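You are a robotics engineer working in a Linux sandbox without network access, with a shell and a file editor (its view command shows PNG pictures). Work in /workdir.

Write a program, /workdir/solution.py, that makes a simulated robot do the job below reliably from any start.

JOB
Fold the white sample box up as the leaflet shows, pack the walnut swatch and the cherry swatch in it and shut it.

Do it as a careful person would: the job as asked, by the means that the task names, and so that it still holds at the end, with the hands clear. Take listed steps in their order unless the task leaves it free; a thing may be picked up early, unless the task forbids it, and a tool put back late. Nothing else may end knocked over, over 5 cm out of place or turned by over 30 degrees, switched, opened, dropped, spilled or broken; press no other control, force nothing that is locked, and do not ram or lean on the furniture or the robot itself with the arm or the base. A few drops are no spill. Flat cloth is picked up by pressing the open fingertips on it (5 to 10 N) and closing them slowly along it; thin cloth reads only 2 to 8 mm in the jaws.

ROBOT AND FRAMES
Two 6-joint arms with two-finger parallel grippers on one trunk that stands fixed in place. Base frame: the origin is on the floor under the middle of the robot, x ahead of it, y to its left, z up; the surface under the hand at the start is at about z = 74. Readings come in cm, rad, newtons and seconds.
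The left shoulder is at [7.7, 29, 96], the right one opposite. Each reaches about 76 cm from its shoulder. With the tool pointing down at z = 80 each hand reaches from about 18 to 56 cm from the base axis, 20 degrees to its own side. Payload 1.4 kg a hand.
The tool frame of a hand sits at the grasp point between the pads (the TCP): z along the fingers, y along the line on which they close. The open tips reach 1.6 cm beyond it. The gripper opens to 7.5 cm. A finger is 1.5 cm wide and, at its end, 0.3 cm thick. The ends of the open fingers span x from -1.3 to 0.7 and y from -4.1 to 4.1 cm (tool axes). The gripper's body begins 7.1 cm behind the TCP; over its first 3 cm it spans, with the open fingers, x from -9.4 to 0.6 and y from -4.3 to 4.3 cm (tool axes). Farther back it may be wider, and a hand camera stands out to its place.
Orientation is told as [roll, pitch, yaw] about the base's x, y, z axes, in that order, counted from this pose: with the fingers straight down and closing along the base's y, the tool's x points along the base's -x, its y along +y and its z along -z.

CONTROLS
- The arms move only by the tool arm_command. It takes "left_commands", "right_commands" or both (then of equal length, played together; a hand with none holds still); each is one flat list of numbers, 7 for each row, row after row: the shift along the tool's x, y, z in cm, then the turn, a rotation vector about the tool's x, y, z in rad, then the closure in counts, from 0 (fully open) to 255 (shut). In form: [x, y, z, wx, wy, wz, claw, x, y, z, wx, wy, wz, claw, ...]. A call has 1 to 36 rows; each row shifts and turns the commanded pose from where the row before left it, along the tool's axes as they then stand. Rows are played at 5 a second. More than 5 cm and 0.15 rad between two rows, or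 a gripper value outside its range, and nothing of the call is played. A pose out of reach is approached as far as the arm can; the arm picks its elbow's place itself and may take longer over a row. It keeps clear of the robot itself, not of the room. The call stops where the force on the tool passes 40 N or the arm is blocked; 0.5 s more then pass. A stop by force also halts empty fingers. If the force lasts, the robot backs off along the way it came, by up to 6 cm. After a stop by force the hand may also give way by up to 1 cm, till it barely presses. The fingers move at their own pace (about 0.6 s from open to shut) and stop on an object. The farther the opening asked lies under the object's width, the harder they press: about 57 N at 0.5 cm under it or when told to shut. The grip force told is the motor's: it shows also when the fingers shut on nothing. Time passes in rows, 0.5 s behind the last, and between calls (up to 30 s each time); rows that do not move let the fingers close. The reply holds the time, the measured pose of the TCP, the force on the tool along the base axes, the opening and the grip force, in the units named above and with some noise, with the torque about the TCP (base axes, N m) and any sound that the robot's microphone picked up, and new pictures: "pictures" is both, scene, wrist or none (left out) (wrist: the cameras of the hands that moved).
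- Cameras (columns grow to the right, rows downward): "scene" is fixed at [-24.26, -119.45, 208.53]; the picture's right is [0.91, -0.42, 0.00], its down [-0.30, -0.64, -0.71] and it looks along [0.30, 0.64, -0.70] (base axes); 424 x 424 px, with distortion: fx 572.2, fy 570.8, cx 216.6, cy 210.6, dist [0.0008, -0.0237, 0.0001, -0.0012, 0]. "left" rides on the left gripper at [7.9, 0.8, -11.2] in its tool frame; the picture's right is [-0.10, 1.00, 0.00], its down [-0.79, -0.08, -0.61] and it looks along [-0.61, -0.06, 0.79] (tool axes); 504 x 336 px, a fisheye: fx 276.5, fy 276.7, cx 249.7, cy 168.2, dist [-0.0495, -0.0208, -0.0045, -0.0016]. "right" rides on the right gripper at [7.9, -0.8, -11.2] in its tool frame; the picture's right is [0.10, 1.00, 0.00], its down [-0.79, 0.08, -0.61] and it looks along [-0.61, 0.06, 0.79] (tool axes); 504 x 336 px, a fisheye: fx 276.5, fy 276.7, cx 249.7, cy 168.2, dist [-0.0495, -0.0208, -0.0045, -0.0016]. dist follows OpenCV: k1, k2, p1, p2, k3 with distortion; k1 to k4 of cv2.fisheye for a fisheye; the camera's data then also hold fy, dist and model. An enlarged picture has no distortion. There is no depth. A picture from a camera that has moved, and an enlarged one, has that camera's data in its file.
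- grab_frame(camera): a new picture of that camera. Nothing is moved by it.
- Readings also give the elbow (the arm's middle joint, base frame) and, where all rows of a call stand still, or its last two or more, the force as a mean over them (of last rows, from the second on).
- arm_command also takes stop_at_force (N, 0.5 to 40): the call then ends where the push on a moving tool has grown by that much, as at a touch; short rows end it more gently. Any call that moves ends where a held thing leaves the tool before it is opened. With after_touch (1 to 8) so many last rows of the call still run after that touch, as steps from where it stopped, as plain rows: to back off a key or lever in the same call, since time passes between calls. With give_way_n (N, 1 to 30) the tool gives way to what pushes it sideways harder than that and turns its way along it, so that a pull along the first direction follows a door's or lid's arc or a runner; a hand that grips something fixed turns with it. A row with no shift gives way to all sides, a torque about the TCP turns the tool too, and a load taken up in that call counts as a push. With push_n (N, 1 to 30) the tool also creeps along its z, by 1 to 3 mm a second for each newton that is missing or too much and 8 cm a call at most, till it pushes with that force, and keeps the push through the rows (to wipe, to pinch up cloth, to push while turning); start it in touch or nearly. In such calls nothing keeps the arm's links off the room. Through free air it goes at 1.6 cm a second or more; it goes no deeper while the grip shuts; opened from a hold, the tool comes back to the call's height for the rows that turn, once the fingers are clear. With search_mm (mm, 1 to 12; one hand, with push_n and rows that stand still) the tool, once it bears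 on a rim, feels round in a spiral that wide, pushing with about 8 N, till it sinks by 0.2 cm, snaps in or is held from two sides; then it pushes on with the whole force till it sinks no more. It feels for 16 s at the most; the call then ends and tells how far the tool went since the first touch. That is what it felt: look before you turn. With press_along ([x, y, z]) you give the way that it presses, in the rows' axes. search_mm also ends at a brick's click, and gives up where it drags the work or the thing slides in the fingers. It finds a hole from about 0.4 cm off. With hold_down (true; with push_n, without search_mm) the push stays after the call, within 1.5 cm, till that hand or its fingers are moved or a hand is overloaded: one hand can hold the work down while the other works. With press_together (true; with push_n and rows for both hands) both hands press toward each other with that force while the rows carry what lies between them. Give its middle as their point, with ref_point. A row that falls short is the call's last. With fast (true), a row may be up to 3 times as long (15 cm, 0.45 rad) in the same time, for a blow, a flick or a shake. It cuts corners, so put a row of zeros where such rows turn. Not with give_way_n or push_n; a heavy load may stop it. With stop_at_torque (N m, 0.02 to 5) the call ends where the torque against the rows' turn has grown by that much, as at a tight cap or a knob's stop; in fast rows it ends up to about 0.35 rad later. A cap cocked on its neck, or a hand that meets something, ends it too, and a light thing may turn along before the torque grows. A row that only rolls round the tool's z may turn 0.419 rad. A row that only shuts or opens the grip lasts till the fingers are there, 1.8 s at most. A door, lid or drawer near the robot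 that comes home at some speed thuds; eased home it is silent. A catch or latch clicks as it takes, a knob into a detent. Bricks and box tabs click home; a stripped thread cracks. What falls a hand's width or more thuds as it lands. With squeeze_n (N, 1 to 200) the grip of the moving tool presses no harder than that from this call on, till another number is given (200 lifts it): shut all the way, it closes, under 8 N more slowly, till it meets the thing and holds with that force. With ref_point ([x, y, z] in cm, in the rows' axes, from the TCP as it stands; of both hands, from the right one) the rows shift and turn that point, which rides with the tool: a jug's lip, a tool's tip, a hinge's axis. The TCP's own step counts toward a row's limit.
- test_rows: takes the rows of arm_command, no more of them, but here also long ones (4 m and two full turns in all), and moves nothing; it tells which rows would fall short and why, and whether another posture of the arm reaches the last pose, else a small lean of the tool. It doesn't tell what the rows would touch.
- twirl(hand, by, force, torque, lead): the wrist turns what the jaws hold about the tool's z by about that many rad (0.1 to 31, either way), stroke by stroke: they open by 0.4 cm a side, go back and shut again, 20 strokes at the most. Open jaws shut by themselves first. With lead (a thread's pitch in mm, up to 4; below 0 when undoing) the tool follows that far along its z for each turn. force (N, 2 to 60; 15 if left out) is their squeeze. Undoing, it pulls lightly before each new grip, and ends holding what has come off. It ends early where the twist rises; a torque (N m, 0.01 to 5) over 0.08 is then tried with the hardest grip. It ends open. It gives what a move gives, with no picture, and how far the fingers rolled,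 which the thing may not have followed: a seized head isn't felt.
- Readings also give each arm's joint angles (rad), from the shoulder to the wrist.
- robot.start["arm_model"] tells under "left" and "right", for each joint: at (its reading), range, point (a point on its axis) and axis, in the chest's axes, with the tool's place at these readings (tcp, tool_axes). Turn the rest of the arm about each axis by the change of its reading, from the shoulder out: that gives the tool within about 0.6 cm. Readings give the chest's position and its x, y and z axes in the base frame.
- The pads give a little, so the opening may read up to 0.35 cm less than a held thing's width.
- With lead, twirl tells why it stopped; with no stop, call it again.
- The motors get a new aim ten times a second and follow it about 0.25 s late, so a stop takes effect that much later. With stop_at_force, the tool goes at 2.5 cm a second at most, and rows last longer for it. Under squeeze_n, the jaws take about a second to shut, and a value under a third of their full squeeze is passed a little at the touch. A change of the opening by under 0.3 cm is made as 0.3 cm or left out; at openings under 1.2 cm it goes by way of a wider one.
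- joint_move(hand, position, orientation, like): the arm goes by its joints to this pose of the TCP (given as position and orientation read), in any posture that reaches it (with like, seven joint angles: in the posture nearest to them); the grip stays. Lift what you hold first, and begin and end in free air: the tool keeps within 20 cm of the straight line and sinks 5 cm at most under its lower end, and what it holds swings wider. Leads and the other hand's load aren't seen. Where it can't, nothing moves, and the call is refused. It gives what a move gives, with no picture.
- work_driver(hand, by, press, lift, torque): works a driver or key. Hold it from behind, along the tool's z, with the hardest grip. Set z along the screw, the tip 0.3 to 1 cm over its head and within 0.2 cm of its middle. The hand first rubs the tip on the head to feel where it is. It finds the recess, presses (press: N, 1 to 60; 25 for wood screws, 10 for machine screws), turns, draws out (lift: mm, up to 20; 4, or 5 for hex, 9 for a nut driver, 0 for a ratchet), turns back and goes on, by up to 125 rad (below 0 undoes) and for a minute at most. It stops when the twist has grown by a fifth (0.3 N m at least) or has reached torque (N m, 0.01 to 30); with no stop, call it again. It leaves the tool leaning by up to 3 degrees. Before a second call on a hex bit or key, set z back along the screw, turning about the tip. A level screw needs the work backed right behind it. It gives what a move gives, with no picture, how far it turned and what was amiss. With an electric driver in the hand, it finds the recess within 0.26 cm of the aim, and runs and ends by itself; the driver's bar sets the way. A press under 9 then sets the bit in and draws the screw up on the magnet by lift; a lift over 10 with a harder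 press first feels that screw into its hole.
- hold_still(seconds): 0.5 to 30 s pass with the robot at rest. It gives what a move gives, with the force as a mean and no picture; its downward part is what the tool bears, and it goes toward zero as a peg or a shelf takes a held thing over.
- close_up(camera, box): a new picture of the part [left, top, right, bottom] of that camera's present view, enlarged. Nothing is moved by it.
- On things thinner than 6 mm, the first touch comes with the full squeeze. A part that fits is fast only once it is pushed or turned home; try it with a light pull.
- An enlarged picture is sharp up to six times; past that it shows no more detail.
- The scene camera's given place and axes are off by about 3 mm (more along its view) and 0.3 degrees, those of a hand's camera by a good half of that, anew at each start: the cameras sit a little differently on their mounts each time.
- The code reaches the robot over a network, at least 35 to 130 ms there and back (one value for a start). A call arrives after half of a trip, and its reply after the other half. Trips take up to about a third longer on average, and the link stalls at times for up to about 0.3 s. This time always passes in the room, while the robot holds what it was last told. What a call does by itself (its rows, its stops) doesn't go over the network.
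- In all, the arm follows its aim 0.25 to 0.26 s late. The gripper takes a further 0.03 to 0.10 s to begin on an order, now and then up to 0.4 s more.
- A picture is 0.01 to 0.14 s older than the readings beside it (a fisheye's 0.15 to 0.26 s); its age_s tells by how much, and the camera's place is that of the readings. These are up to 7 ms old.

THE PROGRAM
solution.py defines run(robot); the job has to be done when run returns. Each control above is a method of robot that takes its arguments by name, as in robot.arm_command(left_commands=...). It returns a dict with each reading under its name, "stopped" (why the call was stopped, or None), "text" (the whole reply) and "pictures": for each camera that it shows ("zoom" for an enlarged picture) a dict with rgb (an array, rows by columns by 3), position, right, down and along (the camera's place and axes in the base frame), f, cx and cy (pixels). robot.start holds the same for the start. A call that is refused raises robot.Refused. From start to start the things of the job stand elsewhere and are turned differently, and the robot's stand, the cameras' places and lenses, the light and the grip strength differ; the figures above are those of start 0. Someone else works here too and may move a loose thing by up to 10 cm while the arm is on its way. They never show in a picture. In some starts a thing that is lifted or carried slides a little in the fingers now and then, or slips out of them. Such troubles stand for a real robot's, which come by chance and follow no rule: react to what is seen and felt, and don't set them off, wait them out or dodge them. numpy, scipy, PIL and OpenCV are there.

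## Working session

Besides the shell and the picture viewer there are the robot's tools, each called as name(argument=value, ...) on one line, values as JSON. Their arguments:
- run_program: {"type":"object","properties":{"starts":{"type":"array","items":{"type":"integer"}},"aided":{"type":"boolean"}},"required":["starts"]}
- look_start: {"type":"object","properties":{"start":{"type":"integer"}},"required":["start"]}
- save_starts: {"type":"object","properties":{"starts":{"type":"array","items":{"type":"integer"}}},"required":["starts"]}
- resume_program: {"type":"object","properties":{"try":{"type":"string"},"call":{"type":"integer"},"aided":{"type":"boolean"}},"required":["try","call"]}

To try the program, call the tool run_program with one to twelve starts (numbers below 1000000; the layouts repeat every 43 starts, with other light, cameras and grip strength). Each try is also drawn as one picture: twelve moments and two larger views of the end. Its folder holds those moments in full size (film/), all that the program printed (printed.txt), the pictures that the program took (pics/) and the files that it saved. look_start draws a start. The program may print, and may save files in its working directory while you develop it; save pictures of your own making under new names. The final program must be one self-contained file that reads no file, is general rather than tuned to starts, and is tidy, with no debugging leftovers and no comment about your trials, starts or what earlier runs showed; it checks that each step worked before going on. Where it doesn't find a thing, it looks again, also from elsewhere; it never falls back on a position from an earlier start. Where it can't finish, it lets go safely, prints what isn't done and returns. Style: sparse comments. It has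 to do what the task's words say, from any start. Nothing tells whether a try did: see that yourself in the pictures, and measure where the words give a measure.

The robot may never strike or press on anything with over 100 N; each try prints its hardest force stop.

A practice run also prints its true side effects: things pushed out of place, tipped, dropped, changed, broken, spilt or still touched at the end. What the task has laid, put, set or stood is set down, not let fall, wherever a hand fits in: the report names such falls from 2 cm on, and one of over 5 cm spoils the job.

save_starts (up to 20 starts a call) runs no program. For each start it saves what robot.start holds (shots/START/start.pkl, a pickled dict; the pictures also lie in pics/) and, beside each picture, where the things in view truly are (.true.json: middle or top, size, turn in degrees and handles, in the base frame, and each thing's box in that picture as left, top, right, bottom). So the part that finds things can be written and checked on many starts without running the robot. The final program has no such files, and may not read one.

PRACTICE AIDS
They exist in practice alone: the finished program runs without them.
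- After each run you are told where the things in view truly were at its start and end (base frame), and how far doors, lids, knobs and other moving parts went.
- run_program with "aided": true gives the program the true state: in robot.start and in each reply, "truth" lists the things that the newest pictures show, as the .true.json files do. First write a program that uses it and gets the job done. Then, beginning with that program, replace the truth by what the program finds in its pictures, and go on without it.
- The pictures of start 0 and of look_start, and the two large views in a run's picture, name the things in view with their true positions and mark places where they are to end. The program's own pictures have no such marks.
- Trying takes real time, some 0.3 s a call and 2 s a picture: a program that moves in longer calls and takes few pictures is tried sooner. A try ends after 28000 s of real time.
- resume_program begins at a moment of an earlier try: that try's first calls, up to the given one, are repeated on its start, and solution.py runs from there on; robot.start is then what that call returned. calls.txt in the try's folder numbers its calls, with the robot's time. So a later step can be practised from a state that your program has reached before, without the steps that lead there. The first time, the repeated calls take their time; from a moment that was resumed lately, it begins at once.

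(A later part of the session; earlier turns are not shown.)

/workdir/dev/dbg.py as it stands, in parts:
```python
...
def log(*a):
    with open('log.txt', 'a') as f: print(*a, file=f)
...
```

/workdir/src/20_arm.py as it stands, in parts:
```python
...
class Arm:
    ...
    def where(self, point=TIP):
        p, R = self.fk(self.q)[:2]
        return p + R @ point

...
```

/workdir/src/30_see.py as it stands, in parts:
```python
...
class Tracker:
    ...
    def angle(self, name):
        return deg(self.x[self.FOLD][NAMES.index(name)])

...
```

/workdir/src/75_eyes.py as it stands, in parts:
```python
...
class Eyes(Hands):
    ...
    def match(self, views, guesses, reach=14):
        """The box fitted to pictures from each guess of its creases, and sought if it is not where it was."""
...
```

```bash
cd /workdir; python3 - '085_*' < dev/wings.py | cut -c1-200 | head -30; grep -a "^#" runs/085_start181/log.txt | tail -32 | cut -c1-230
```

```text
085_start181 391 NW 12 max 110 -> 55 left  24.5, 1, 0, (12, 32)) 0.79
085_start181 431 NW 55 max 172 -> 93 left  24.5, 1, 0, (12, 32)) 0.79
085_start181 KNOCK NW 93 79 None
085_start181 KNOCK FW 92 73 None
085_start181 634 NW 79 max 114 -> 73 left  19.3, 1, 0, (12, 32)) 0.63
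085_start181 672 NW 73 max 100 -> 73 left  19.3, 1, 0, (12, 32)) 0.84
085_start181 713 NW 73 max 96 -> 73 left  22.8, 1, 0, (12, 32)) 0.61
085_start224 KNOCK NW 95 86 None
085_start224 649 NW 86 max 171 -> 100 left  19.3, 1, 0, (12, 32)) 0.51
085_start224 KNOCK NW 100 90 ('713', 'LIFT', 'back wall', "(('base', 0, -2), 14, 0.0, 45, 20, 55)")
085_start267 393 NW 14 max 112 -> 57 left  24.5, 1, 0, (12, 32)) 0.78
085_start267 439 NW 57 max 172 -> 93 left  24.5, 1, 0, (12, 32)) 0.78
('NW', '(12, 32))') 11 5
('FW', '(12, 32))') 3 0
('FW', '(24, 24))') 1 0
('FW', '(12, 12))') 1 0
#306 ROLL_OVER front wall: right (0, -1, 0, np.False_) merit 1.18 help (('base', 0, 5.5), 25, 0.0, 270, 35, -90)
#334 = t=533 front=90 top=77 inner=102 FS=90 FFE=90 FBE=90 NS=90 NFE=90 NBE=88 (40.5, 6.0, 74.1, -16.0, 0) | est err(-1.1 -0.2 -1) 
#334 LOCK front wall: left (0, -1, 0) merit 1.50 help None
#353 = t=565 front=89 top=94 inner=85 FS=90 FFE=90 FBE=90 NS=90 NFE=90 NBE=88 (40.8, 5.7, 74.1, -16.0, 0) | est err(-1.1 -0.3 -1) inner=91/85 top=88/94
#353 MOVE [ 39.71   5.37 -16.56] -> [ 37. -10. -15.]
#378 = t=619 front=89 top=94 inner=85 FS=90 FFE=90 FBE=89 NS=90 NFE=90 NBE=88 (38.5, -9.4, 74.1, -15.0, 0) | est err(-1.2 -0.2 -1) inner=91/85 top=88/94
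#378 PINCH_UP near wing: left ('near wing', 22.8, 1, -14) merit 1.50 help None
#391 = t=652 front=89 top=94 inner=85 FS=90 FFE=90 FBE=89 NS=90 NFE=90 NBE=88 NW=12 (38.4, -9.6, 74.2, -16.0, 0) | est err(-1.1 -0.0 0) inner=91/85 top=88/94
#391 CARRY_OVER near wing: left ('near wing', 180, 24.5, 1, 0, (12, 32)) merit 0.79 help (('lid', np.float64(1.5), 17), 20, 7.5, 60, 14, 60)
#431 = t=716 front=89 top=94 inner=85 FS=90 FFE=90 FBE=89 NS=90 NFE=90 NBE=88 NW=55 (38.5, -9.6, 74.2, -17.0, 0) | est err(-1.0 -0.1 -0) inner=91/85 top=88/94
#431 CARRY_OVER near wing: left ('near wing', 180, 24.5, 1, 0, (12, 32)) merit 0.79 help (('lid', np.float64(1.5), 17), 20, 7.5, 60, 14, 60)
#464 = t=766 front=89 top=94 inner=85 FS=90 FFE=90 FBE=89 NS=90 NFE=90 NBE=88 NW=93 (38.5, -9.6, 74.2, -17.0, 0) | est err(-1.2 -0.1 -0) inner=91/85 top=88/94
#464 PINCH_UP tuck: left ('tuck', 0, 1, 0) merit 1.50 help None
#478 = t=796 front=89 top=94 inner=85 tuck=11 FS=90 FFE=90 FBE=89 NS=90 NFE=90 NBE=88 NW=93 (38.2, -10.5, 74.1, -16.0, 0) | est err(-0.9 0.2 -1) inner=91/85 top=88/94 FS=93/90
#478 CARRY_OVER tuck: left ('tuck', 108, 3, 1, 0, (12, 32)) merit 1.14 help (('lid', -4.5, 16), 20, 7.5, 330, 28, 330)
#504 = t=838 front=89 top=94 inner=85 tuck=56 FS=90 FFE=90 FBE=89 NS=90 NFE=90 NBE=88 NW=93 (38.1, -10.5, 74.2, -17.0, 0) | est err(-1.0 -0.3 -0) inner=91/85 top=88/94
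#504 MOVE [ 37.12 -10.77 -17.12] -> [ 34. -14.   0.]
#545 = t=922 front=89 top=94 inner=85 tuck=56 FS=90 FFE=90 FBE=89 NS=90 NFE=90 NBE=88 NW=79 (34.8, -13.8, 74.2, -1.0, 0) | est err(-1.0 -0.3 0) inner=91/85 top=88/94 NW=93/79
#545 PINCH_UP far wing: left ('far wing', 22.8, 1, -14) merit 0.93 help None
#558 = t=954 front=89 top=94 inner=86 tuck=56 FS=90 FFE=90 FBE=89 FW=14 NS=90 NFE=90 NBE=88 NW=79 (34.8, -13.9, 74.2, -1.0, 0) | est err(-1.1 -0.3 -0) inner=91/86 top=88/94 NW=92/79
#558 CARRY_OVER far wing: left ('far wing', 180, 22.8, -1, -14, (24, 24)) merit 0.33 help (('lid', np.float64(-1.5), 17), 20, 7.5, 60, 28, 60)
#587 = t=994 front=89 top=94 inner=86 tuck=56 FS=90 FFE=90 FBE=89 FW=92 NS=90 NFE=90 NBE=88 NW=79 (34.8, -13.9, 74.2, -1.0, 0) | est err(-1.1 -0.3 -1) inner=91/86 top=88/94 NW=93/79
#596 MOVE [ 33.71 -14.16  -1.27] -> [ 37. -18. -30.]
#634 = t=1084 front=89 top=94 inner=86 tuck=56 FS=90 FFE=90 FBE=89 FW=73 NS=90 NFE=90 NBE=88 NW=79 (38.4, -17.8, 74.1, -28.0, 0) | est err(-1.0 -0.4 -1) inner=91/86 top=88/94 FW=92/73
#634 CARRY_OVER near wing: left ('near wing', 180, 19.3, 1, 0, (12, 32)) merit 0.63 help (('lid', np.float64(1.5), 17), 20, 7.5, 30, 0, 30)
#672 = t=1145 front=89 top=94 inner=86 tuck=56 FS=90 FFE=90 FBE=89 FW=73 NS=90 NFE=90 NBE=88 NW=73 (38.4, -17.8, 74.2, -28.0, 0) | est err(-1.1 -0.3 -0) inner=91/86 top=88/94 FW=91/73
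#672 CARRY_OVER near wing: left ('near wing', 180, 19.3, 1, 0, (12, 32)) merit 0.84 help (('lid', np.float64(1.5), 17), 20, 7.5, 30, 0, 30)
#713 = t=1206 front=89 top=94 inner=86 tuck=56 FS=90 FFE=90 FBE=89 FW=73 NS=90 NFE=90 NBE=88 NW=73 (38.4, -17.8, 74.2, -28.0, 0) | est err(-1.0 -0.3 -0) inner=91/86 top=88/94 FW=89/73
#713 CARRY_OVER near wing: left ('near wing', 180, 22.8, 1, 0, (12, 32)) merit 0.61 help (('lid', np.float64(1.5), 17), 20, 7.5, 30, 0, 30)
#750 = t=1265 front=89 top=93 inner=86 tuck=56 FS=90 FFE=90 FBE=89 FW=73 NS=90 NFE=90 NBE=88 NW=73 (38.4, -17.8, 74.2, -28.0, 0) | est err(-1.2 -0.3 -0) inner=91/86 top=88/93 FS=93/90 FW=86/73
#750 MOVE [ 37.23 -18.14 -28.41] -> [ 39. -18. -30.]
#758 = t=1308 front=89 top=93 inner=86 tuck=56 FS=90 FFE=90 FBE=89 FW=73 NS=90 NFE=90 NBE=88 NW=73 (39.9, -17.6, 74.1, -28.0, 0) | est err(-1.0 -0.3 -1) inner=91/86 top=88/93 FS=93/90 FW=86/73
```

```bash
cd /workdir; cat > sh.sh <<'E'
awk -v a=$2 -v b=$3 '{ if (match($0,/#[0-9]+/)) { n=substr($0,RSTART+1,RLENGTH-1)+0; if (n>=a && n<=b) print } }' runs/$1/log.txt | cut -c1-${4:-170}
E
sh sh.sh 085_start181 504 545 | head -50; echo; sh sh.sh 085_start181 587 672 | head -90
```

```text
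  #504 NARROW tuck [56.] true [56.] eye [-6. 28. 26.] 614/94 597/110 511/190*
#504 = t=838 front=89 top=94 inner=85 tuck=56 FS=90 FFE=90 FBE=89 NS=90 NFE=90 NBE=88 NW=93 (38.1, -10.5, 74.2, -17.0, 0) | est err(-1.0 -0.3 -0) inner=91/85 top=88/94
#504 MOVE [ 37.12 -10.77 -17.12] -> [ 34. -14.   0.]
  #504 slide [-3.12 -3.23  0.  ] 17
  #506 look l 208/12 err(-1.0 -0.2 -0) inner=91/85 top=88/94
      #507 l at [-5.3 22.9  0.8] lag [0.4 0.1 0.2] F [-0.  0. -0.] ff [0. 0. 0.] w0.0 tuck=56 (38.1, -10.5, -17.0)
      #508 l at [-4.6 22.8  1.3] lag [-0.3  0.1 -0.3] F [-0.  1.  1.] ff [0. 0. 0.] w0.0  (38.1, -10.5, -17.0)
      #509 l at [-5.1 23.   0.8] lag [ 0.2 -0.   0.2] F [-0.  0.  0.] ff [0. 0. 0.] w0.0  (38.1, -10.5, -17.0)
  #512 look r 140/20 err(-0.9 -0.2 0) inner=91/85 top=88/94
      #513 r at [ 4.8 -4.3  1. ] lag [0.1 0.2 0. ] F [ 0. -0. -2.] ff [0. 0. 0.] w0.0  (38.1, -10.5, -17.0)
      #515 l at [-9.2 20.2  0.2] lag [-0.2 -0.3  0.1] F [-3. -2. -5.] ff [-3. -2. -8.] w0.0  (36.9, -11.7, -13.0)
      #515 r at [ 3.7 -5.9  0.2] lag [0.7 0.6 0.1] F [-0. -3. -8.] ff [-1. -3. -8.] w0.0  (36.9, -11.7, -13.0)
      #516 l at [-13.7  16.9   0.2] lag [ 0.1 -0.4  0.1] F [-2. -3. -7.] ff [-2. -2. -8.] w0.0 NW=80 (35.6, -12.9, -8.0)
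      #516 r at [ 3.2 -7.   0.2] lag [0.6 0.5 0.1] F [-0. -2. -9.] ff [-2. -3. -8.] w0.0  (35.6, -12.9, -8.0)
  #518 look r 157/10 err(-0.9 -0.2 0) inner=91/85 top=88/94 NW=93/79
  #518 slide [-0.69 -1.02  0.  ] 8
  #520 look l 142/38 err(-1.0 -0.3 0) inner=91/85 top=88/94 NW=93/79
      #521 l at [ 5.1 22.9  1. ] lag [-0.1  0.2  0. ] F [-0.  0.  0.] ff [0. 0. 0.] w0.0  (35.6, -12.8, -8.0)
  #524 look r 142/4 err(-1.0 -0.2 -0) inner=91/85 top=88/94 NW=93/79
      #525 r at [-5.2 -4.3  1. ] lag [ 0.3  0.3 -0. ] F [ 0. -0. -2.] ff [0. 0. 0.] w0.0  (35.6, -12.8, -8.0)
      #526 r at [-4.6 -3.7  1. ] lag [-0.3 -0.2 -0. ] F [ 0.  0. -1.] ff [0. 0. 0.] w0.0  (35.6, -12.8, -8.0)
      #528 l at [ 1.1 22.6  0.2] lag [ 0.1 -0.2  0.1] F [-4. -0. -6.] ff [-3. -1. -8.] w0.0  (34.9, -13.6, -3.0)
      #528 r at [-5.1 -6.   0.3] lag [0.2 0.2 0. ] F [ 0. -3. -7.] ff [ 0. -3. -8.] w0.0  (34.9, -13.6, -3.0)
  #530 look r 143/3 err(-0.8 -0.3 -1) inner=91/85 top=88/94 NW=93/79
  #530 slide [-0.08 -0.06  0.  ] 4
  #532 look l 157/24 err(-1.1 -0.4 -0) inner=91/85 top=88/94 NW=93/79
      #533 l at [ 5.  23.1  0.9] lag [0.2 0.  0.1] F [-0. -0. -1.] ff [0. 0. 0.] w0.0  (34.9, -13.6, -3.0)
  #536 look r 91/56 err(-0.8 -0.3 0) inner=91/85 top=88/94 NW=93/79
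      #537 r at [-5.3 -4.1  0.8] lag [0.3 0.2 0.2] F [-0. -0. -2.] ff [0. 0. 0.] w0.0  (34.9, -13.6, -3.0)
      #538 r at [-4.8 -3.8  1. ] lag [-0.3 -0.1 -0. ] F [0. 0. 3.] ff [0. 0. 0.] w0.0  (34.9, -13.6, -3.0)
      #540 l at [ 3.9 23.2  0.1] lag [-0.1 -0.1  0.2] F [-3.  1. -6.] ff [-3.  0. -8.] w0.0  (34.8, -13.8, -1.0)
      #540 r at [-4.7 -4.5  0.3] lag [-0.2  0.1  0. ] F [ 1. -3. -7.] ff [ 1. -3. -8.] w0.0  (34.8, -13.8, -1.0)
  #542 look r 86/51 err(-0.8 -0.2 1) inner=91/85 top=88/94 NW=93/79
  #545 look r 188/24 err(-1.0 -0.3 0) inner=91/85 top=88/94 NW=93/79
#545 = t=922 front=89 top=94 inner=85 tuck=56 FS=90 FFE=90 FBE=89 NS=90 NFE=90 NBE=88 NW=79 (34.8, -13.8, 74.2, -1.0, 0) | est err(-1.0 -0.3 0) inner=91/85 top=88/94 NW=9
#545 PINCH_UP far wing: left ('far wing', 22.8, 1, -14) merit 0.93 help None

  #587 NARROW FW [92.] true [92.] eye [ 5. 12. 28.] 368/68 355/69 305/147* 303/147*
#587 = t=994 front=89 top=94 inner=86 tuck=56 FS=90 FFE=90 FBE=89 FW=92 NS=90 NFE=90 NBE=88 NW=79 (34.8, -13.9, 74.2, -1.0, 0) | est err(-1.1 -0.3 -1) inner=91/86 top=88/
  #590 NARROW NW [80.] true [79.] eye [-14.   9.  27.] 595/47 598/49 544/55*
  #593 NARROW FW [92.] true [92.] eye [ 5. 12. 29.] 376/24 314/99 313/107*
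  #596 NARROW tuck [55.] true [56.] eye [-2. 21. 28.] 426/36 402/69 309/158*
#596 MOVE [ 33.71 -14.16  -1.27] -> [ 37. -18. -30.]
  #596 slide [ 3.29 -3.84  0.  ] -29
  #598 look l 167/21 err(-1.2 -0.2 -0) inner=91/86 top=88/94
      #599 l at [ 4.9 23.   0.7] lag [0.2 0.  0.3] F [ 0. -0. -2.] ff [0. 0. 0.] w0.0 FW=92 (34.8, -13.9, -1.0)
  #602 look r 100/24 err(-0.8 -0.2 0) inner=91/86 top=88/94
      #603 r at [-5.5 -4.   1. ] lag [0.2 0.  0. ] F [ 0. -1. -3.] ff [0. 0. 0.] w0.0  (34.8, -13.9, -1.0)
      #605 l at [ 8.2 21.5  0.1] lag [ 1.7 -1.1  0.2] F [  5.  -3. -12.] ff [ 3. -1. -8.] w0.0  (36.2, -14.8, -5.0)
      #605 r at [-3.7 -4.7  0.3] lag [-1.1  0.4  0. ] F [ 2. -1. -8.] ff [ 3. -2. -8.] w0.0  (36.2, -14.8, -5.0)
      #606 l at [14.9 17.3  0.1] lag [-0.4  0.   0.2] F [ 4. -3. -9.] ff [ 3. -2. -8.] w0.0 FW=85 (37.7, -15.8, -13.0)
      #606 r at [-2.6 -4.7  0.3] lag [-1.4  0.   0.1] F [ 1.  0. -7.] ff [ 3. -1. -8.] w0.0  (37.7, -15.8, -13.0)
      #607 l at [18.7 13.6  0.2] lag [0.  0.1 0.1] F [ 3. -3. -9.] ff [ 2. -2. -8.] w0.0 FW=63 (38.8, -16.4, -21.0)
      #607 r at [-1.8 -4.5  0.3] lag [-1.5 -0.4  0. ] F [ 0.  0. -8.] ff [ 3. -1. -8.] w0.0  (38.8, -16.4, -21.0)
  #609 look r 143/4 err(-1.2 -0.3 -0) inner=91/86 top=88/94 FW=93/72
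  #609 slide [-0.58 -1.32  0.  ] -9
  #611 look l 127/45 err(-1.4 -0.2 -1) inner=91/86 top=88/94 FW=93/72
      #612 l at [-5.2 22.9  0.7] lag [0.3 0.1 0.3] F [-0.  0. -1.] ff [0. 0. 0.] w0.0 FW=72 (38.8, -16.4, -21.0)
      #613 l at [-4.4 22.9  1.4] lag [-0.4  0.1 -0.4] F [-0.  0. -1.] ff [0. 0. 0.] w0.0  (38.8, -16.4, -21.0)
      #614 l at [-5.5 23.1  0.5] lag [ 0.6 -0.1  0.5] F [-0. -0.  1.] ff [0. 0. 0.] w0.0  (38.8, -16.4, -21.0)
      #615 l at [-4.5 23.   1.2] lag [-0.4  0.1 -0.2] F [-0. -0.  1.] ff [0. 0. 0.] w0.0  (38.8, -16.4, -21.0)
  #618 look r 105/7 err(-1.1 -0.3 0) inner=91/86 top=88/94 FW=92/73
      #619 r at [ 4.7 -4.2  0.9] lag [0.2 0.2 0.1] F [ 0. -0. -2.] ff [0. 0. 0.] w0.0  (38.8, -16.4, -21.0)
      #621 l at [-2.3 22.1  0.1] lag [ 0.8 -0.   0.2] F [ 4. -0. -9.] ff [ 3. -1. -8.] w0.0  (38.6, -17.6, -26.0)
      #621 r at [ 4.2 -6.2  0.3] lag [-0.  0.  0.] F [-1. -3. -7.] ff [-1. -3. -8.] w0.0  (38.6, -17.6, -26.0)
  #623 look r 108/4 err(-1.1 -0.2 0) inner=91/86 top=88/94 FW=92/73
  #623 slide [-0.53 -0.25  0.  ] -4
  #625 look l 114/44 err(-1.2 -0.2 -1) inner=91/86 top=88/94 FW=92/73
      #626 l at [-5.4 23.   0.9] lag [0.3 0.1 0.2] F [ 0.  0. -2.] ff [0. 0. 0.] w0.0  (38.6, -17.6, -26.0)
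  #629 look r 86/39 err(-1.1 -0.4 -1) inner=91/86 top=88/94 FW=92/73
      #630 r at [ 4.8 -3.9  1. ] lag [0.1 0.2 0. ] F [ 0. -0. -2.] ff [0. 0. 0.] w0.0  (38.6, -17.6, -26.0)
      #632 l at [-4.5 22.9  0.1] lag [0.5 0.2 0.2] F [ 4.  0. -8.] ff [ 3. -0. -8.] w0.0  (38.4, -17.8, -28.0)
      #632 r at [ 4.3 -4.6  0.2] lag [0.  0.1 0.1] F [-2. -2. -7.] ff [-2. -2. -8.] w0.0  (38.4, -17.8, -28.0)
  #634 look r 124/40 err(-1.0 -0.4 -1) inner=91/86 top=88/94 FW=92/73
#634 = t=1084 front=89 top=94 inner=86 tuck=56 FS=90 FFE=90 FBE=89 FW=73 NS=90 NFE=90 NBE=88 NW=79 (38.4, -17.8, 74.1, -28.0, 0) | est err(-1.0 -0.4 -1) inner=91/86 top=8
#634 CARRY_OVER near wing: left ('near wing', 180, 19.3, 1, 0, (12, 32)) merit 0.63 help (('lid', np.float64(1.5), 17), 20, 7.5, 30, 0, 30)
  #637 look r 190/26 err(-0.8 0.1 -0) inner=91/86 top=88/94 FW=92/73
      #638 r at [ 1.6 16.4  0.7] lag [0.1 0.2 0.3] F [-0.  0. -2.] ff [0. 0. 0.] w7.5  (38.4, -17.8, -28.0)
  #641 look l 168/31 err(-1.1 -0.2 -0) inner=91/86 top=88/94 FW=92/73
      #642 l at [-11.2  19.2   2. ] lag [0.2 0.1 0.7] F [-2.  1.  3.] ff [0. 0. 0.] w3.0  (38.4, -17.8, -28.0)
      #643 l at [-11.2  19.1   2.7] lag [ 0.2  0.2 -0.1] F [-3.  2.  8.] ff [0. 0. 0.] w3.0  (38.4, -17.8, -28.0)
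      #644 l at [-10.9  19.4   2.8] lag [-0.1 -0.1 -0.1] F [-1.  1.  3.] ff [0. 0. 0.] w3.0  (38.4, -17.8, -28.0)
      #646 l at [-9.3 19.2  3. ] lag [-0.5  0.1 -0.3] F [-1.  1.  4.] ff [1. 0. 0.] w3.0 NW=90 (38.4, -17.8, -28.0)
      #647 l at [-7.7 19.4  3.6] lag [-1.8 -0.1 -0.9] F [-1.  2.  5.] ff [ 4. -0.  0.] w3.0 NW=114 (38.4, -17.8, -28.0)
      #648 l at [-6.4 19.4  4.6] lag [-2.8 -0.1 -1.8] F [-2.  1.  4.] ff [ 5.  0. -0.] w3.0 NW=93 (38.4, -17.8, -28.0)
      #649 l at [-7.9 19.5  3.5] lag [-1.  -0.2 -0.8] F [ 0. -0. -0.] ff [ 5.  0. -1.] w3.0  (38.4, -17.8, -28.0)
      #650 l at [-7.8 19.4  3.2] lag [-0.8 -0.1 -0.6] F [ 1. -1. -1.] ff [ 5. -0. -2.] w3.0  (38.4, -17.8, -28.0)
      #651 l at [-7.6 19.4  3. ] lag [-0.7 -0.1 -0.4] F [ 1. -0. -1.] ff [ 5.  0. -2.] w3.0  (38.4, -17.8, -28.0)
      #652 l at [-7.4 19.5  2.8] lag [-0.6 -0.2 -0.3] F [-0. -0. -0.] ff [ 5. -0. -3.] w3.0  (38.4, -17.8, -28.0)
      #653 l at [-7.2 19.3  2.7] lag [-0.6 -0.  -0.4] F [-0. -0. -1.] ff [ 4.  0. -3.] w3.0  (38.4, -17.8, -28.0)
      #654 l at [-7.  19.4  2.4] lag [-0.5 -0.1 -0.3] F [-1.  0. -0.] ff [ 4. -0. -4.] w3.0  (38.4, -17.8, -28.0)
      #655 l at [-6.8 19.4  2.3] lag [-0.5 -0.1 -0.4] F [-1. -0. -2.] ff [ 3. -0. -4.] w3.0  (38.4, -17.8, -28.0)
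      #656 l at [-6.4 19.4  1.9] lag [-0.3 -0.1 -0.3] F [-0. -0. -3.] ff [ 3. -0. -5.] w3.0  (38.4, -17.8, -28.0)
      #657 l at [-6.3 19.3  1.1] lag [-0.1 -0.   0. ] F [-1.  0. -4.] ff [ 3.  0. -6.] w3.0 NW=77 (38.4, -17.8, -28.0)
      #658 l at [-7.2 19.4  0.3] lag [ 0.8 -0.1  0.4] F [ 0. -0. -7.] ff [ 2. -0. -9.] w3.0 NW=62 (38.4, -17.8, -28.0)
      #659 l at [-7.2 19.4  0.3] lag [ 0.9 -0.1  0.3] F [  4.  -1. -14.] ff [  2.   0. -12.] w3.0  (38.4, -17.8, -28.0)
  #665 NARROW NW [76.] true [73.] eye [-11.   6.  28.] 319/234 318/234 315/236 314/238
  #669 NARROW NW [73.] true [73.] eye [-20.  21.  24.] 714/292 699/308 698/309 699/308
  #672 NARROW NW [71.] true [73.] eye [-25.   4.  19.] 627/201 627/201 625/203 625/204
#672 = t=1145 front=89 top=94 inner=86 tuck=56 FS=90 FFE=90 FBE=89 FW=73 NS=90 NFE=90 NBE=88 NW=73 (38.4, -17.8, 74.2, -28.0, 0) | est err(-1.1 -0.3 -0) inner=91/86 top=8
#672 CARRY_OVER near wing: left ('near wing', 180, 19.3, 1, 0, (12, 32)) merit 0.84 help (('lid', np.float64(1.5), 17), 20, 7.5, 30, 0, 30)
```

```bash
cd /workdir; sh sh.sh 085_start181 391 463 | grep -v NARROW | head -64; grep -a "TROUBLE\|!!" runs/085_*/log.txt | grep -v "heard\|left the tool" | cut -c1-200 | head -20
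```

```text
#391 = t=652 front=89 top=94 inner=85 FS=90 FFE=90 FBE=89 NS=90 NFE=90 NBE=88 NW=12 (38.4, -9.6, 74.2, -16.0, 0) | est err(-1.1 -0.0 0) inner=91/85 top=88/94
#391 CARRY_OVER near wing: left ('near wing', 180, 24.5, 1, 0, (12, 32)) merit 0.79 help (('lid', np.float64(1.5), 17), 20, 7.5, 60, 14, 60)
  #394 look r 196/7 err(-1.2 0.1 -0) inner=91/85 top=88/94
      #395 r at [ 1.4 16.8  0.7] lag [0.2 0.1 0.3] F [ 0.  0. -1.] ff [0. 0. 0.] w7.5 NW=12 (38.4, -9.6, -16.0)
  #398 look l 129/11 err(-1.2 -0.1 -0) inner=91/85 top=88/94
      #399 l at [-14.9  24.4  -0. ] lag [0.8 0.1 0.2] F [ 0. -0. -2.] ff [0. 0. 0.] w5.0  (38.4, -9.6, -16.0)
      #400 l at [-13.5  24.5   0.4] lag [-0.6 -0.  -0.3] F [0. 0. 1.] ff [0. 0. 0.] w5.0  (38.4, -9.6, -16.0)
      #401 l at [-14.2  24.5   0.1] lag [0.1 0.  0.1] F [-0. -0. -0.] ff [0. 0. 0.] w5.0  (38.4, -9.6, -16.0)
      #403 l at [-12.8  24.5   0.1] lag [-0.1 -0.   0.1] F [3. 1. 5.] ff [ 4. -0. -0.] w5.0  (38.4, -9.6, -16.0)
      #404 l at [-12.4  24.6   1.1] lag [-0.2 -0.1 -0. ] F [3. 1. 7.] ff [5. 0. 1.] w5.0 NW=30 (38.4, -9.6, -16.0)
      #405 l at [-12.1  24.5   1.9] lag [-0.1 -0.   0.1] F [2. 1. 6.] ff [ 4. -0.  1.] w4.6 NW=40 (38.4, -9.6, -16.0)
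      #406 l at [-11.9  24.5   2.4] lag [ 0.5 -0.   0.3] F [2. 1. 8.] ff [4. 0. 1.] w4.1 NW=42 (38.4, -9.6, -16.0)
      #407 l at [-11.9  24.6   2.4] lag [ 0.5 -0.1  0.3] F [2. 1. 8.] ff [4. 0. 1.] w4.1 NW=44 (38.4, -9.6, -16.0)
      #408 l at [-11.8  24.5   2.5] lag [ 0.5 -0.   0.2] F [3. 1. 6.] ff [4. 0. 1.] w4.1 NW=46 (38.4, -9.6, -16.0)
      #409 l at [-10.   24.6   2.7] lag [-0.2 -0.1 -0.1] F [ 5. -1.  1.] ff [ 5. -0.  2.] w3.5 NW=68 (38.5, -9.6, -16.0)
      #410 l at [-9.4 24.6  2.9] lag [-0.3 -0.1 -0.1] F [5. 0. 2.] ff [5. 0. 1.] w3.0 NW=81 (38.5, -9.6, -17.0)
      #411 l at [-8.5 24.6  3. ] lag [-0.5 -0.1 -0.2] F [ 7. -1. -5.] ff [ 5.  0. -1.] w3.0 NW=96 (38.5, -9.6, -17.0)
      #412 l at [-7.8 24.4  2.9] lag [-0.5  0.1 -0.3] F [ 5. -1. -4.] ff [ 5.  0. -2.] w3.0 NW=110 (38.5, -9.6, -17.0)
      #413 l at [-8.5 24.5  1.9] lag [ 0.7 -0.   0.5] F [ 4. -0. -3.] ff [ 4.  0. -3.] w3.0 NW=103 (38.5, -9.6, -17.0)
      #414 l at [-9.2 24.6  0.7] lag [ 1.9 -0.1  1.2] F [ 4. -0. -4.] ff [ 3.  0. -4.] w3.0 NW=71 (38.5, -9.6, -17.0)
      #415 l at [-9.  24.6  0.1] lag [ 2.3 -0.1  1.5] F [ 4.  0. -0.] ff [ 3.  0. -5.] w3.0 NW=63 (38.5, -9.6, -17.0)
      #416 l at [-9.  24.6 -0. ] lag [ 2.5 -0.1  1.2] F [ 7. -1. -7.] ff [ 3. -0. -6.] w3.0  (38.5, -9.6, -17.0)
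      #417 l at [-8.9 24.5 -0.1] lag [ 2.6 -0.   0.8] F [ 14.  -4. -21.] ff [ 2.  0. -9.] w3.0  (38.5, -9.6, -17.0)
      #418 l at [-8.9 24.5 -0. ] lag [ 2.6 -0.   0.6] F [ 19.  -6. -34.] ff [  2.   0. -12.] w3.0  (38.5, -9.6, -17.0)
#431 = t=716 front=89 top=94 inner=85 FS=90 FFE=90 FBE=89 NS=90 NFE=90 NBE=88 NW=55 (38.5, -9.6, 74.2, -17.0, 0) | est err(-1.0 -0.1 -0) inner=91/85 top=88/94
#431 CARRY_OVER near wing: left ('near wing', 180, 24.5, 1, 0, (12, 32)) merit 0.79 help (('lid', np.float64(1.5), 17), 20, 7.5, 60, 14, 60)
  #434 look r 200/5 err(-1.1 -0.1 0) inner=91/85 top=88/94
      #435 r at [ 1.5 16.7  0.5] lag [0.2 0.3 0.5] F [ 0. -0. -0.] ff [0. 0. 0.] w7.5 NW=55 (38.5, -9.6, -17.0)
      #436 r at [ 1.8 17.2  1.2] lag [-0.1 -0.1 -0.2] F [ 0. -1.  3.] ff [0. 0. 0.] w7.5  (38.5, -9.6, -17.0)
  #439 look l 160/16 err(-1.2 -0.2 -0) inner=91/85 top=88/94
      #440 l at [-12.9  24.3   1.8] lag [0.5 0.2 0.1] F [ 1. -1. -3.] ff [0. 0. 0.] w4.1  (38.5, -9.6, -17.0)
      #441 l at [-11.9  24.5   2. ] lag [-0.4  0.  -0.1] F [-0.  0.  1.] ff [0. 0. 0.] w4.1  (38.5, -9.6, -17.0)
      #442 l at [-12.8  24.5   1.6] lag [0.4 0.  0.3] F [-1.  1.  4.] ff [0. 0. 0.] w4.1  (38.5, -9.6, -17.0)
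      #443 l at [-12.1  24.5   2. ] lag [-0.2 -0.  -0.1] F [-1.  1.  5.] ff [0. 0. 0.] w4.1  (38.5, -9.6, -17.0)
      #445 l at [-10.9  24.5   2. ] lag [-0.2 -0.  -0.1] F [-0.  1.  3.] ff [ 1.  0. -0.] w4.1 NW=57 (38.5, -9.6, -17.0)
      #446 l at [-10.   24.6   2.6] lag [-0.5 -0.1 -0.3] F [1. 1. 4.] ff [2. 0. 1.] w3.7 NW=72 (38.5, -9.6, -17.0)
      #447 l at [-9.  24.7  3. ] lag [-1.1 -0.2 -0.4] F [2. 1. 5.] ff [ 5. -0.  2.] w3.4 NW=93 (38.5, -9.6, -17.0)
      #448 l at [-8.9 24.7  3. ] lag [-0.8 -0.2 -0.3] F [2. 0. 4.] ff [ 5. -0.  1.] w3.0 NW=96 (38.5, -9.6, -17.0)
      #449 l at [-8.6 24.6  3. ] lag [-0.6 -0.1 -0.3] F [2. 0. 3.] ff [ 5. -0. -0.] w3.0 NW=101 (38.5, -9.6, -17.0)
      #450 l at [-8.4 24.6  3.1] lag [-0.3 -0.1 -0.3] F [ 5. -1. -3.] ff [ 5. -0. -1.] w3.0 NW=103 (38.5, -9.6, -17.0)
      #451 l at [-8.5 24.6  2.4] lag [ 0.1 -0.1  0.2] F [ 4. -1. -2.] ff [ 5. -0. -2.] w3.0 NW=107 (38.5, -9.6, -17.0)
      #452 l at [-8.7 24.6  1.9] lag [ 0.7 -0.1  0.6] F [ 3. -0. -1.] ff [ 5.  0. -3.] w3.0 NW=105 (38.5, -9.6, -17.0)
      #453 l at [-8.4 24.6  1.8] lag [ 0.8 -0.1  0.4] F [ 4. -1. -3.] ff [ 4.  0. -4.] w3.0 NW=114 (38.5, -9.6, -17.0)
      #454 l at [-7.9 24.6  1.5] lag [ 0.6 -0.1  0.4] F [ 5. -1. -5.] ff [ 3. -0. -4.] w3.0 NW=133 (38.5, -9.6, -17.0)
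      #455 l at [-7.5 24.5  1.1] lag [ 0.8 -0.   0.6] F [ 5. -1. -5.] ff [ 3.  0. -5.] w3.0 NW=150 (38.5, -9.6, -17.0)
      #456 l at [-7.3 24.6  0.7] lag [ 0.8 -0.1  0.4] F [ 5. -1. -8.] ff [ 3.  0. -6.] w3.0 NW=165 (38.5, -9.6, -17.0)
      #457 l at [-7.2 24.4  0.5] lag [0.9 0.1 0.2] F [  9.  -3. -17.] ff [ 2.  0. -9.] w3.0 NW=172 (38.5, -9.6, -17.0)
      #458 l at [-7.3 24.4  0.4] lag [1.  0.1 0.2] F [ 12.  -4. -23.] ff [  2.   0. -12.] w3.0  (38.5, -9.6, -17.0)
runs/085_start138/log.txt:   !! #331 arm_command stopped in row 2 (right hand): the force on the tool passed its limit at 40 N (the readings are from after the stop); the commanded pose is now the mea
runs/085_start138/log.txt:#331 TROUBLE Trouble('an arm was stopped') t=536 inner=11 FS=89 FFE=84 FBE=91 NS=91 NFE=89 NBE=88 (38.4, 2.1, 74.1, -1.0, 0)
runs/085_start224/log.txt:#269 TROUBLE Trouble('the card does not give way') t=420 inner=12 FS=88 FFE=85 FBE=91 NS=92 NFE=94 NBE=88 (40.4, 6.2, 74.1, -16.0, 0)
runs/085_start224/log.txt:   !! #334 arm_command stopped in row 2 (right hand): the force on the tool passed its limit at 40 N (the readings are from after the stop); the commanded pose is now the mea
runs/085_start224/log.txt:#334 TROUBLE Trouble('an arm was stopped') t=524 inner=12 FS=88 FFE=85 FBE=91 NS=91 NFE=90 NBE=88 (44.1, 5.8, 74.1, -15.0, 0)
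runs/085_start224/log.txt:   !! #386 arm_command stopped in row 1 (right hand): the force on the tool passed its limit at 40 N (the readings are from after the stop); the commanded pose is now the mea
runs/085_start267/log.txt:   !! #424 arm_command stopped in row 1 (left hand): the force on the tool passed its limit at 42 N (the readings are from after the stop); the commanded pose is now the meas
runs/085_start267/log.txt:   !! #426 arm_command stopped in row 4 (left hand): the force on the tool passed its limit at 46 N (the readings are from after the stop); the commanded pose is now the meas
runs/085_start267/log.txt:#426 TROUBLE Trouble('an arm was stopped') t=696 front=89 top=91 inner=88 FS=90 FFE=90 FBE=88 NS=90 NFE=90 NBE=88 NW=57 (38.8, -9.0, 74.2, -18.0, 0)
runs/085_start95/log.txt:   !! #373 arm_command stopped in row 2 (right hand): the force on the tool passed its limit at 40 N (the readings are from after the stop); the commanded pose is now the meas
runs/085_start95/log.txt:#373 TROUBLE Trouble('an arm was stopped') t=582 inner=12 FS=87 FFE=85 FBE=89 NS=91 NFE=86 NBE=89 (44.0, 6.1, 74.1, -27.0, 0)
```

```bash
cd /workdir; cat src/20_arm.py | sed -n 1,176p
```

```text
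# The arms

SERVO = np.array([80, 80, 80, 10, 10, 10]) * 100.0  # N cm per rad
FLEX = rad([0.12, 0.05, 0.05, 0.3, 0.35, 0.5]) / 100  # rad per N cm
FRICTION = rad([0.2, 0.7, 0.45, 0.2, 0.35, 0.25])  # by which a moving joint trails its aim
PLATFORM = np.array([3.65, 0, 82.15]), np.array([13.65, 45, 4.35])  # middle and half size
TRUNK = np.array([-10, 0, 40]), np.array([15, 25, 40])
OPEN = 7.5
TIP = np.array([0.15, 0, 1.6])
WRIST = np.array([-4.4, 0, -16.62])
LINKS = np.r_[[3.8] * 3, np.repeat(np.linspace(4.4, 5.2, 6)[1:], 2), np.linspace(5.5, 4, 6)]  # radii, from the wrist on


def hand_balls():
    """Balls (x, y, z, r) that cover the shut hand in its tool frame, and the finger that each moves with."""
    balls = []
    for s in (-1, 1):
        for t in np.linspace(0, 1, 6):
            balls.append((0.4 + 0.3 * t, s * (0.1 + 1.5 * t), 1.3 - 6.4 * t, 0.35 + 0.7 * t, s))
            balls.append((-0.2 - 6.7 * t, s * (0.1 + 1.8 * t), 1.3 - 5.9 * t, 0.35 + 0.8 * t, s))
    balls += [(x, y, -6.9, 1.1, 0) for x in (-9.2, -4.4, 0.4) for y in (-5.7, -1.9, 1.9, 5.7)]
    balls += [(-4.4, 0, z, 3.0, 0) for z in (-11, -14, -16.5)]
    balls += [(3.5, 0, -12.2, 1.2, 0), (6.3, 0, -12.2, 1.2, 0), (9.3, 0, -11.9, 2.3, 0)]
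    return np.array(balls)


HAND = hand_balls()
FINGERS = HAND[:, 4] != 0
CORNERS = [0, 12, 24, 27, 32, 35, 36, 38, 41]
UPPER_ARM = len(HAND) + len(LINKS) - np.arange(1, 7)
ZERO = np.zeros(3)


class Step(namedtuple('Step', 'at R point width force torque', defaults=(TIP, OPEN, ZERO, ZERO))):
    """A point of the tool at a place, with the load that the hand exerts there; may hold arrays of them."""

    @property
    def tcp(self):
        return self.at - dot(self.R, self.point[..., None, :])

    def raised(self, height):
        return Step(self.at + height * Z, self.R, self.point, self.width)

    def moved(self, R, t):
        return Step(self.at @ R.T + t, R @ self.R, self.point, self.width, self.force @ R.T, self.torque @ R.T)


def lowest(R):
    """The corner of the fingertip that meets the table first."""
    return TIP - 0.55 * np.clip(R[2, 0] * 10, -1, 1) * U


def with_radii(middles, radii):
    return np.concatenate([middles, np.broadcast_to(np.reshape(radii, (-1, 1)), middles.shape[:-1] + (1,))], -1)


def hand_at(p, R, width):
    local = HAND[:, :3] + np.multiply.outer(np.divide(width, 2), np.outer(HAND[:, 4], V))
    return with_radii(local @ np.swapaxes(R, -1, -2) + p[..., None, :], HAND[:, 3])


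def read_pose(reply, hand):
    R = Rotation.from_euler('xyz', reply[hand + '_orientation']).as_matrix() @ down()
    return np.array(reply[hand + '_position'], float), R


class Arm:
    """Kinematics and state of one arm. Joint angles are true ones: the reading plus self.offset."""

    def __init__(self, start, hand):
        model = start['arm_model'][hand]
        chest, origin = np.array(start['chest axes'], float).T, np.array(start['chest position'], float)
        self.hand = hand
        self.side = 1 if hand == 'left' else -1
        self.joints = [i for i, a in enumerate(model['axis']) if norm(a) > 0.5]
        self.home, self.range = np.array(model['at'])[self.joints], np.array(model['range'])[self.joints]
        self.point = np.array(model['point'])[self.joints] @ chest.T + origin
        self.axis = unit(np.array(model['axis'])[self.joints] @ chest.T)
        self.K = np.array([skew(a) for a in self.axis])
        self.tcp = chest @ model['tcp'] + origin
        self.tool = Rotation.from_matrix(chest @ np.array(model['tool_axes']).T).as_matrix()
        p, R, points, _ = self.fk(np.array([0, 0, 0, 0, np.pi / 2, 0]))
        self.links = np.diff(np.vstack([points[:4], p + R @ WRIST]) @ [1j, 0, 1])
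        self.range[2, 0] = 0.3 - np.angle(self.links[2] / self.links[1])
        self.offset, self.sag, self.load = np.zeros(6), 0, np.zeros((0, 4))
        self.claw, self.holding, self.adrift = 0, None, False
        self.read(start)
        self.aim, self.aim_pose = self.reading, read_pose(start, hand)

    def read(self, reply):
        self.reading = np.array(reply[self.hand + '_joint angles'])[self.joints]
        self.width = reply[self.hand + '_gripper_width']
        self.force = np.array(reply[self.hand + '_wrist_force'])

    @property
    def q(self):
        return self.reading + self.offset - (self.aim - self.reading) * SERVO * FLEX

    def fk(self, q):
        """TCP, tool axes, and a point and the direction of each joint's axis."""
        d = (q - self.home)[..., None, None]
        steps = np.eye(3) + np.sin(d) * self.K + (1 - np.cos(d)) * (self.K @ self.K)
        R, t = np.eye(3), np.zeros(3)
        points, axes = np.empty(q.shape + (3,)), np.empty(q.shape + (3,))
        for i in range(6):
            points[..., i, :], axes[..., i, :] = R @ self.point[i] + t, R @ self.axis[i]
            R = R @ steps[..., i, :, :]
            t = points[..., i, :] - R @ self.point[i]
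        return R @ self.tcp + t, R @ self.tool, points, axes

    def where(self, point=TIP):
        p, R = self.fk(self.q)[:2]
        return p + R @ point

    def ik(self, p, R):
        """Joint angles for a pose, elbow up; a pose out of reach gives a straight elbow."""
        shoulder, upper, lower, last = self.links
        wrist = p + R @ WRIST - self.point[0]
        radial = unit(wrist * [1, 1, 0])
        lateral = cross(Z, radial)
        axis = unit(cross(R[..., 2], lateral))
        pitch = (np.arctan2(dot(axis, radial), axis[..., 2]) + np.pi / 2) % (2 * np.pi)
        span = wrist[..., 2] + 1j * dot(wrist, radial) - shoulder - last * np.exp(1j * pitch)
        cosine = (abs(span) ** 2 - abs(upper) ** 2 - abs(lower) ** 2) / (2 * abs(upper * lower))
        elbow = np.arccos(np.clip(cosine, -1, 1)) - np.angle(lower / upper)
        lift = np.angle(span / (upper + lower * np.exp(1j * elbow)))
        return np.stack([-self.side * np.arctan2(wrist[..., 1], wrist[..., 0]), lift, elbow, pitch - lift - elbow,
                         np.arccos(np.clip(-self.side * dot(R[..., 2], lateral), -1, 1)),
                         self.side * np.arctan2(-dot(R[..., 1], axis), -dot(R[..., 0], axis))], -1)

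    def margin(self, q):
        """Distance in rad to the nearest joint limit."""
        return np.minimum(q - self.offset - self.range[:, 0], self.range[:, 1] - q + self.offset).min(-1)

    def solve(self, step):
        """Joint angles for a step, and those to aim at, so that the soft joints exert its load there."""
        q = self.ik(step.tcp, step.R)
        _, _, points, axes = self.fk(q)
        moment = cross(step.at[..., None, :] - points, step.force[..., None, :]) + step.torque[..., None, :]
        return q, q + dot(axes, moment) * (1 / SERVO + FLEX)

    def path(self, steps, extra=0):
        """Aims and openings for steps, with allowances for the arm's sag and its joints' friction."""
        q, aims = zip(*map(self.solve, steps))
        aims = FRICTION * np.tanh(np.diff([self.q, *q], axis=0) / rad(0.3)) + self.sag + extra + aims
        return [(aim, step.width) for aim, step in zip(aims, steps)]

    def balls(self, q, width=None):
        p, R, points, axes = self.fk(q)
        shoulder, elbow, wrist, fifth = (points[..., i, :] for i in (1, 2, 3, 4))
        knee, wide = elbow - 5.8 * cross(axes[..., 2, :], unit(wrist - elbow)), 3.6 * axes[..., 2, :]
        motor = fifth + 3.1 * self.side * axes[..., 4, :]
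        forearm = [wrist + f * (knee + side * wide - wrist) for f in np.linspace(0.2, 1, 5) for side in (1, -1)]
        links = np.stack([*np.linspace(wrist, motor, 3), *forearm, *np.linspace(elbow, shoulder, 6)], -2)
        load = self.load[:, :3] @ np.swapaxes(R, -1, -2) + p[..., None, :]
        return np.concatenate([hand_at(p, R, self.width if width is None else width),
                               with_radii(links, LINKS), with_radii(load, self.load[:, 3])], -2)


def ball_gap(A, B):
    """Least gap between the balls A (..., n, 4) and the balls B (..., m, 4)."""
    a, b = A[..., :3], B[..., :3]
    squares = dot(a, a)[..., None] + dot(b, b)[..., None, :] - 2 * a @ np.swapaxes(b, -1, -2)
    return ((np.sqrt(np.abs(squares)) - B[..., None, :, 3]).min(-1) - A[..., 3]).min(-1)


def own_gap(balls):
    """Gap between an arm and the robot's platform, and between its hand and its upper arm."""
    return np.minimum(block_gap(balls, *PLATFORM), ball_gap(balls[..., CORNERS, :], balls[..., UPPER_ARM, :]) - 0.7)


def block_gap(balls, middle, half, R=np.eye(3)):
    outside = np.abs((balls[..., :3] - middle) @ R) - half
    return (norm(np.maximum(outside, 0), axis=-1) + np.minimum(outside.max(-1), 0) - balls[..., 3]).min(-1)
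```

```bash
cd /workdir; cat > dev/radial.py <<'E'
import glob, re, sys, numpy as np
from collections import defaultdict
np.set_printoptions(precision=1, suppress=True, linewidth=170)
G=defaultdict(list)
for p in sorted(sum((glob.glob('runs/%s/log.txt'%g) for g in sys.argv[1:]),[])):
    cur=None; T={}
    for l in open(p,errors='ignore'):
        m=re.match(r'#(\d+) (\w+) (.*?): (left|right) (.*) merit',l)
        if m:
            cur=dict(name=m[3],hand=m[4],leans=m[5][m[5].rindex('('):-1],rows=[]) if m[2]=='CARRY_OVER' and ('wing' in m[3] or 'side' in m[3]) else None
        m=re.match(r'      #\d+ (\w) at \[(.*?)\] lag \[(.*?)\] F \[(.*?)\] ff \[(.*?)\]',l)
        if m:
            T.update({k:int(v) for k,v in re.findall(r'\b(NW|FW|NS|FS)=(-?\d+)',l)})
            if cur and m[1]==cur['hand'][0]:
                at,lag,F,ff=(np.array(m[i].split(),float) for i in (2,3,4,5))
                s=1 if 'far' in cur['name'] else -1; c=9.2 if 'wing' in cur['name'] else 9.65
                k=cur['name'][0].upper()+cur['name'].split()[1][0].upper()
                pl=complex(s*(at+lag)[0]-c,(at+lag)[2]-0.15); ac=complex(s*at[0]-c,at[2]-0.15)
                if ff.any(): cur['rows'].append((np.degrees(np.angle(pl))%360,abs(ac)-abs(pl),T.get(k,0)))
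        if re.match(r'#\d+ = ',l) and cur:
            r=np.array(cur['rows'])
            if len(r)>10 and r[:,2].max()>95:
                r[:,0]=np.maximum.accumulate(np.where(r[:,0]>300,0,r[:,0]))
                A=[80,95,110,125,140,155]
                G[cur['name'],cur['hand'],cur['leans']].append([*np.interp(A,r[:,0],r[:,1]),*(np.interp(A,r[:,0],r[:,2])-A),r[:,2].max()])
            cur=None
for k,v in sorted(G.items()):
    v=np.array(v); ok=v[:,-1]>140
    print(k,len(v),'bad',(~ok).sum()); print('    dr mean',v[ok,:6].mean(0),'max',v[ok,:6].max(0),'min',v[ok,:6].min(0),' dang',v[ok,6:12].mean(0).round())
E
python3 - '075_*' '076_*' '077_*' '083_*' '085_*' < dev/radial.py
```

```text
('far side', 'left', '(12, 12)') 5 bad 0
    dr mean [0.3 0.4 0.3 0.2 0.2 0. ] max [0.5 0.5 0.3 0.3 0.3 0.2] min [ 0.1  0.2  0.1  0.1  0.1 -0.2]  dang [ 3. -0.  2.  2. -4. -8.]
('far side', 'left', '(12, 32)') 15 bad 0
    dr mean [ 0.2  0.1  0.1  0.1 -0.  -0.2] max [0.5 0.3 0.4 0.3 0.2 0. ] min [-0.  -0.1 -0.4 -0.5 -0.6 -0.8]  dang [-6. -3.  3.  7. -5. -6.]
('far side', 'left', '(24, 24)') 3 bad 0
    dr mean [ 0.2  0.1  0.1  0.2  0.1 -0. ] max [0.4 0.2 0.4 0.4 0.3 0.3] min [ 0.1  0.  -0.1 -0.1 -0.1 -0.3]  dang [-7. -7.  4.  3. -4. -8.]
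('far side', 'right', '(12, 12)') 4 bad 0
    dr mean [0.3 0.2 0.1 0.1 0.1 0. ] max [0.7 0.2 0.2 0.2 0.1 0.1] min [ 0.1  0.1 -0.1  0.1  0.  -0. ]  dang [ 4.  2. -0.  2. -5. -7.]
('far side', 'right', '(12, 32)') 24 bad 0
    dr mean [ 0.2  0.2  0.1 -0.1 -0.2 -0.4] max [ 0.7  0.3  0.4  0.4  0.3 -0. ] min [-0.4 -0.3 -0.3 -1.  -1.  -1.1]  dang [-3. -1. -0.  2. -6. -9.]
('far side', 'right', '(24, 24)') 1 bad 0
    dr mean [0.4 0.4 0.3 0.1 0.  0. ] max [0.4 0.4 0.3 0.1 0.  0. ] min [0.4 0.4 0.3 0.1 0.  0. ]  dang [ 2.  1.  2.  1. -4. -9.]
('far wing', 'left', '(12, 12)') 1 bad 0
    dr mean [ 0.4  0.1  0.1  0.1 -0.  -0.2] max [ 0.4  0.1  0.1  0.1 -0.  -0.2] min [ 0.4  0.1  0.1  0.1 -0.  -0.2]  dang [ 4. -6. -9.  7. 11. 11.]
('far wing', 'left', '(12, 32)') 33 bad 0
    dr mean [ 0.4  0.1  0.1  0.1  0.1 -0.1] max [0.8 0.5 0.4 0.4 0.4 0.2] min [ 0.  -0.1 -0.1 -0.6 -0.6 -0.9]  dang [-4. -6.  3.  7.  2.  6.]
('far wing', 'left', '(24, 24)') 4 bad 0
    dr mean [0.3 0.3 0.3 0.3 0.3 0.1] max [0.3 0.3 0.4 0.4 0.4 0.3] min [ 0.2  0.2  0.1  0.2  0.1 -0. ]  dang [-4. -7.  3.  7.  6.  5.]
('near side', 'left', '(12, 12)') 22 bad 0
    dr mean [0.4 0.4 0.4 0.4 0.3 0.2] max [0.7 0.8 0.8 0.8 0.8 0.6] min [ 0.1  0.   0.1  0.1  0.1 -0.2]  dang [13. 12.  9.  6. -2. -4.]
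('near side', 'right', '(12, 12)') 30 bad 0
    dr mean [0.4 0.5 0.5 0.5 0.3 0.2] max [0.8 0.9 0.9 0.7 0.6 0.6] min [ 0.1  0.1  0.2  0.2 -0.9 -1. ]  dang [12. 10.  7.  3. -3. -6.]
('near wing', 'left', '(12, 32)') 14 bad 6
    dr mean [ 0.3  0.4  0.1 -0.2 -0.3 -0.5] max [0.7 1.1 1.  0.5 0.3 0. ] min [-0.  -0.2 -0.4 -0.8 -0.8 -1.1]  dang [14.  9.  2. -3.  1.  8.]
('near wing', 'right', '(12, 12)') 6 bad 0
    dr mean [ 0.5  0.6  0.6  0.6  0.2 -0. ] max [0.7 0.8 0.8 0.7 0.7 0.4] min [ 0.3  0.4  0.4  0.3 -0.6 -0.7]  dang [19. 15. 10.  4. -2.  0.]
('near wing', 'right', '(12, 32)') 15 bad 1
    dr mean [ 0.5  0.4  0.  -0.5 -0.4 -0.5] max [0.9 1.  0.4 0.3 0.4 0.2] min [-0.  -0.2 -0.4 -1.2 -1.1 -1.2]  dang [ 11.   4.  -5. -14. -10.   1.]
('near wing', 'right', '(24, 24)') 10 bad 0
    dr mean [ 0.5  0.6  0.5  0.3  0.1 -0.1] max [0.7 0.8 0.7 0.7 0.5 0.4] min [ 0.1  0.2  0.3 -0.5 -0.7 -1.1]  dang [ 6.  4.  2. -4. -7. -2.]
```

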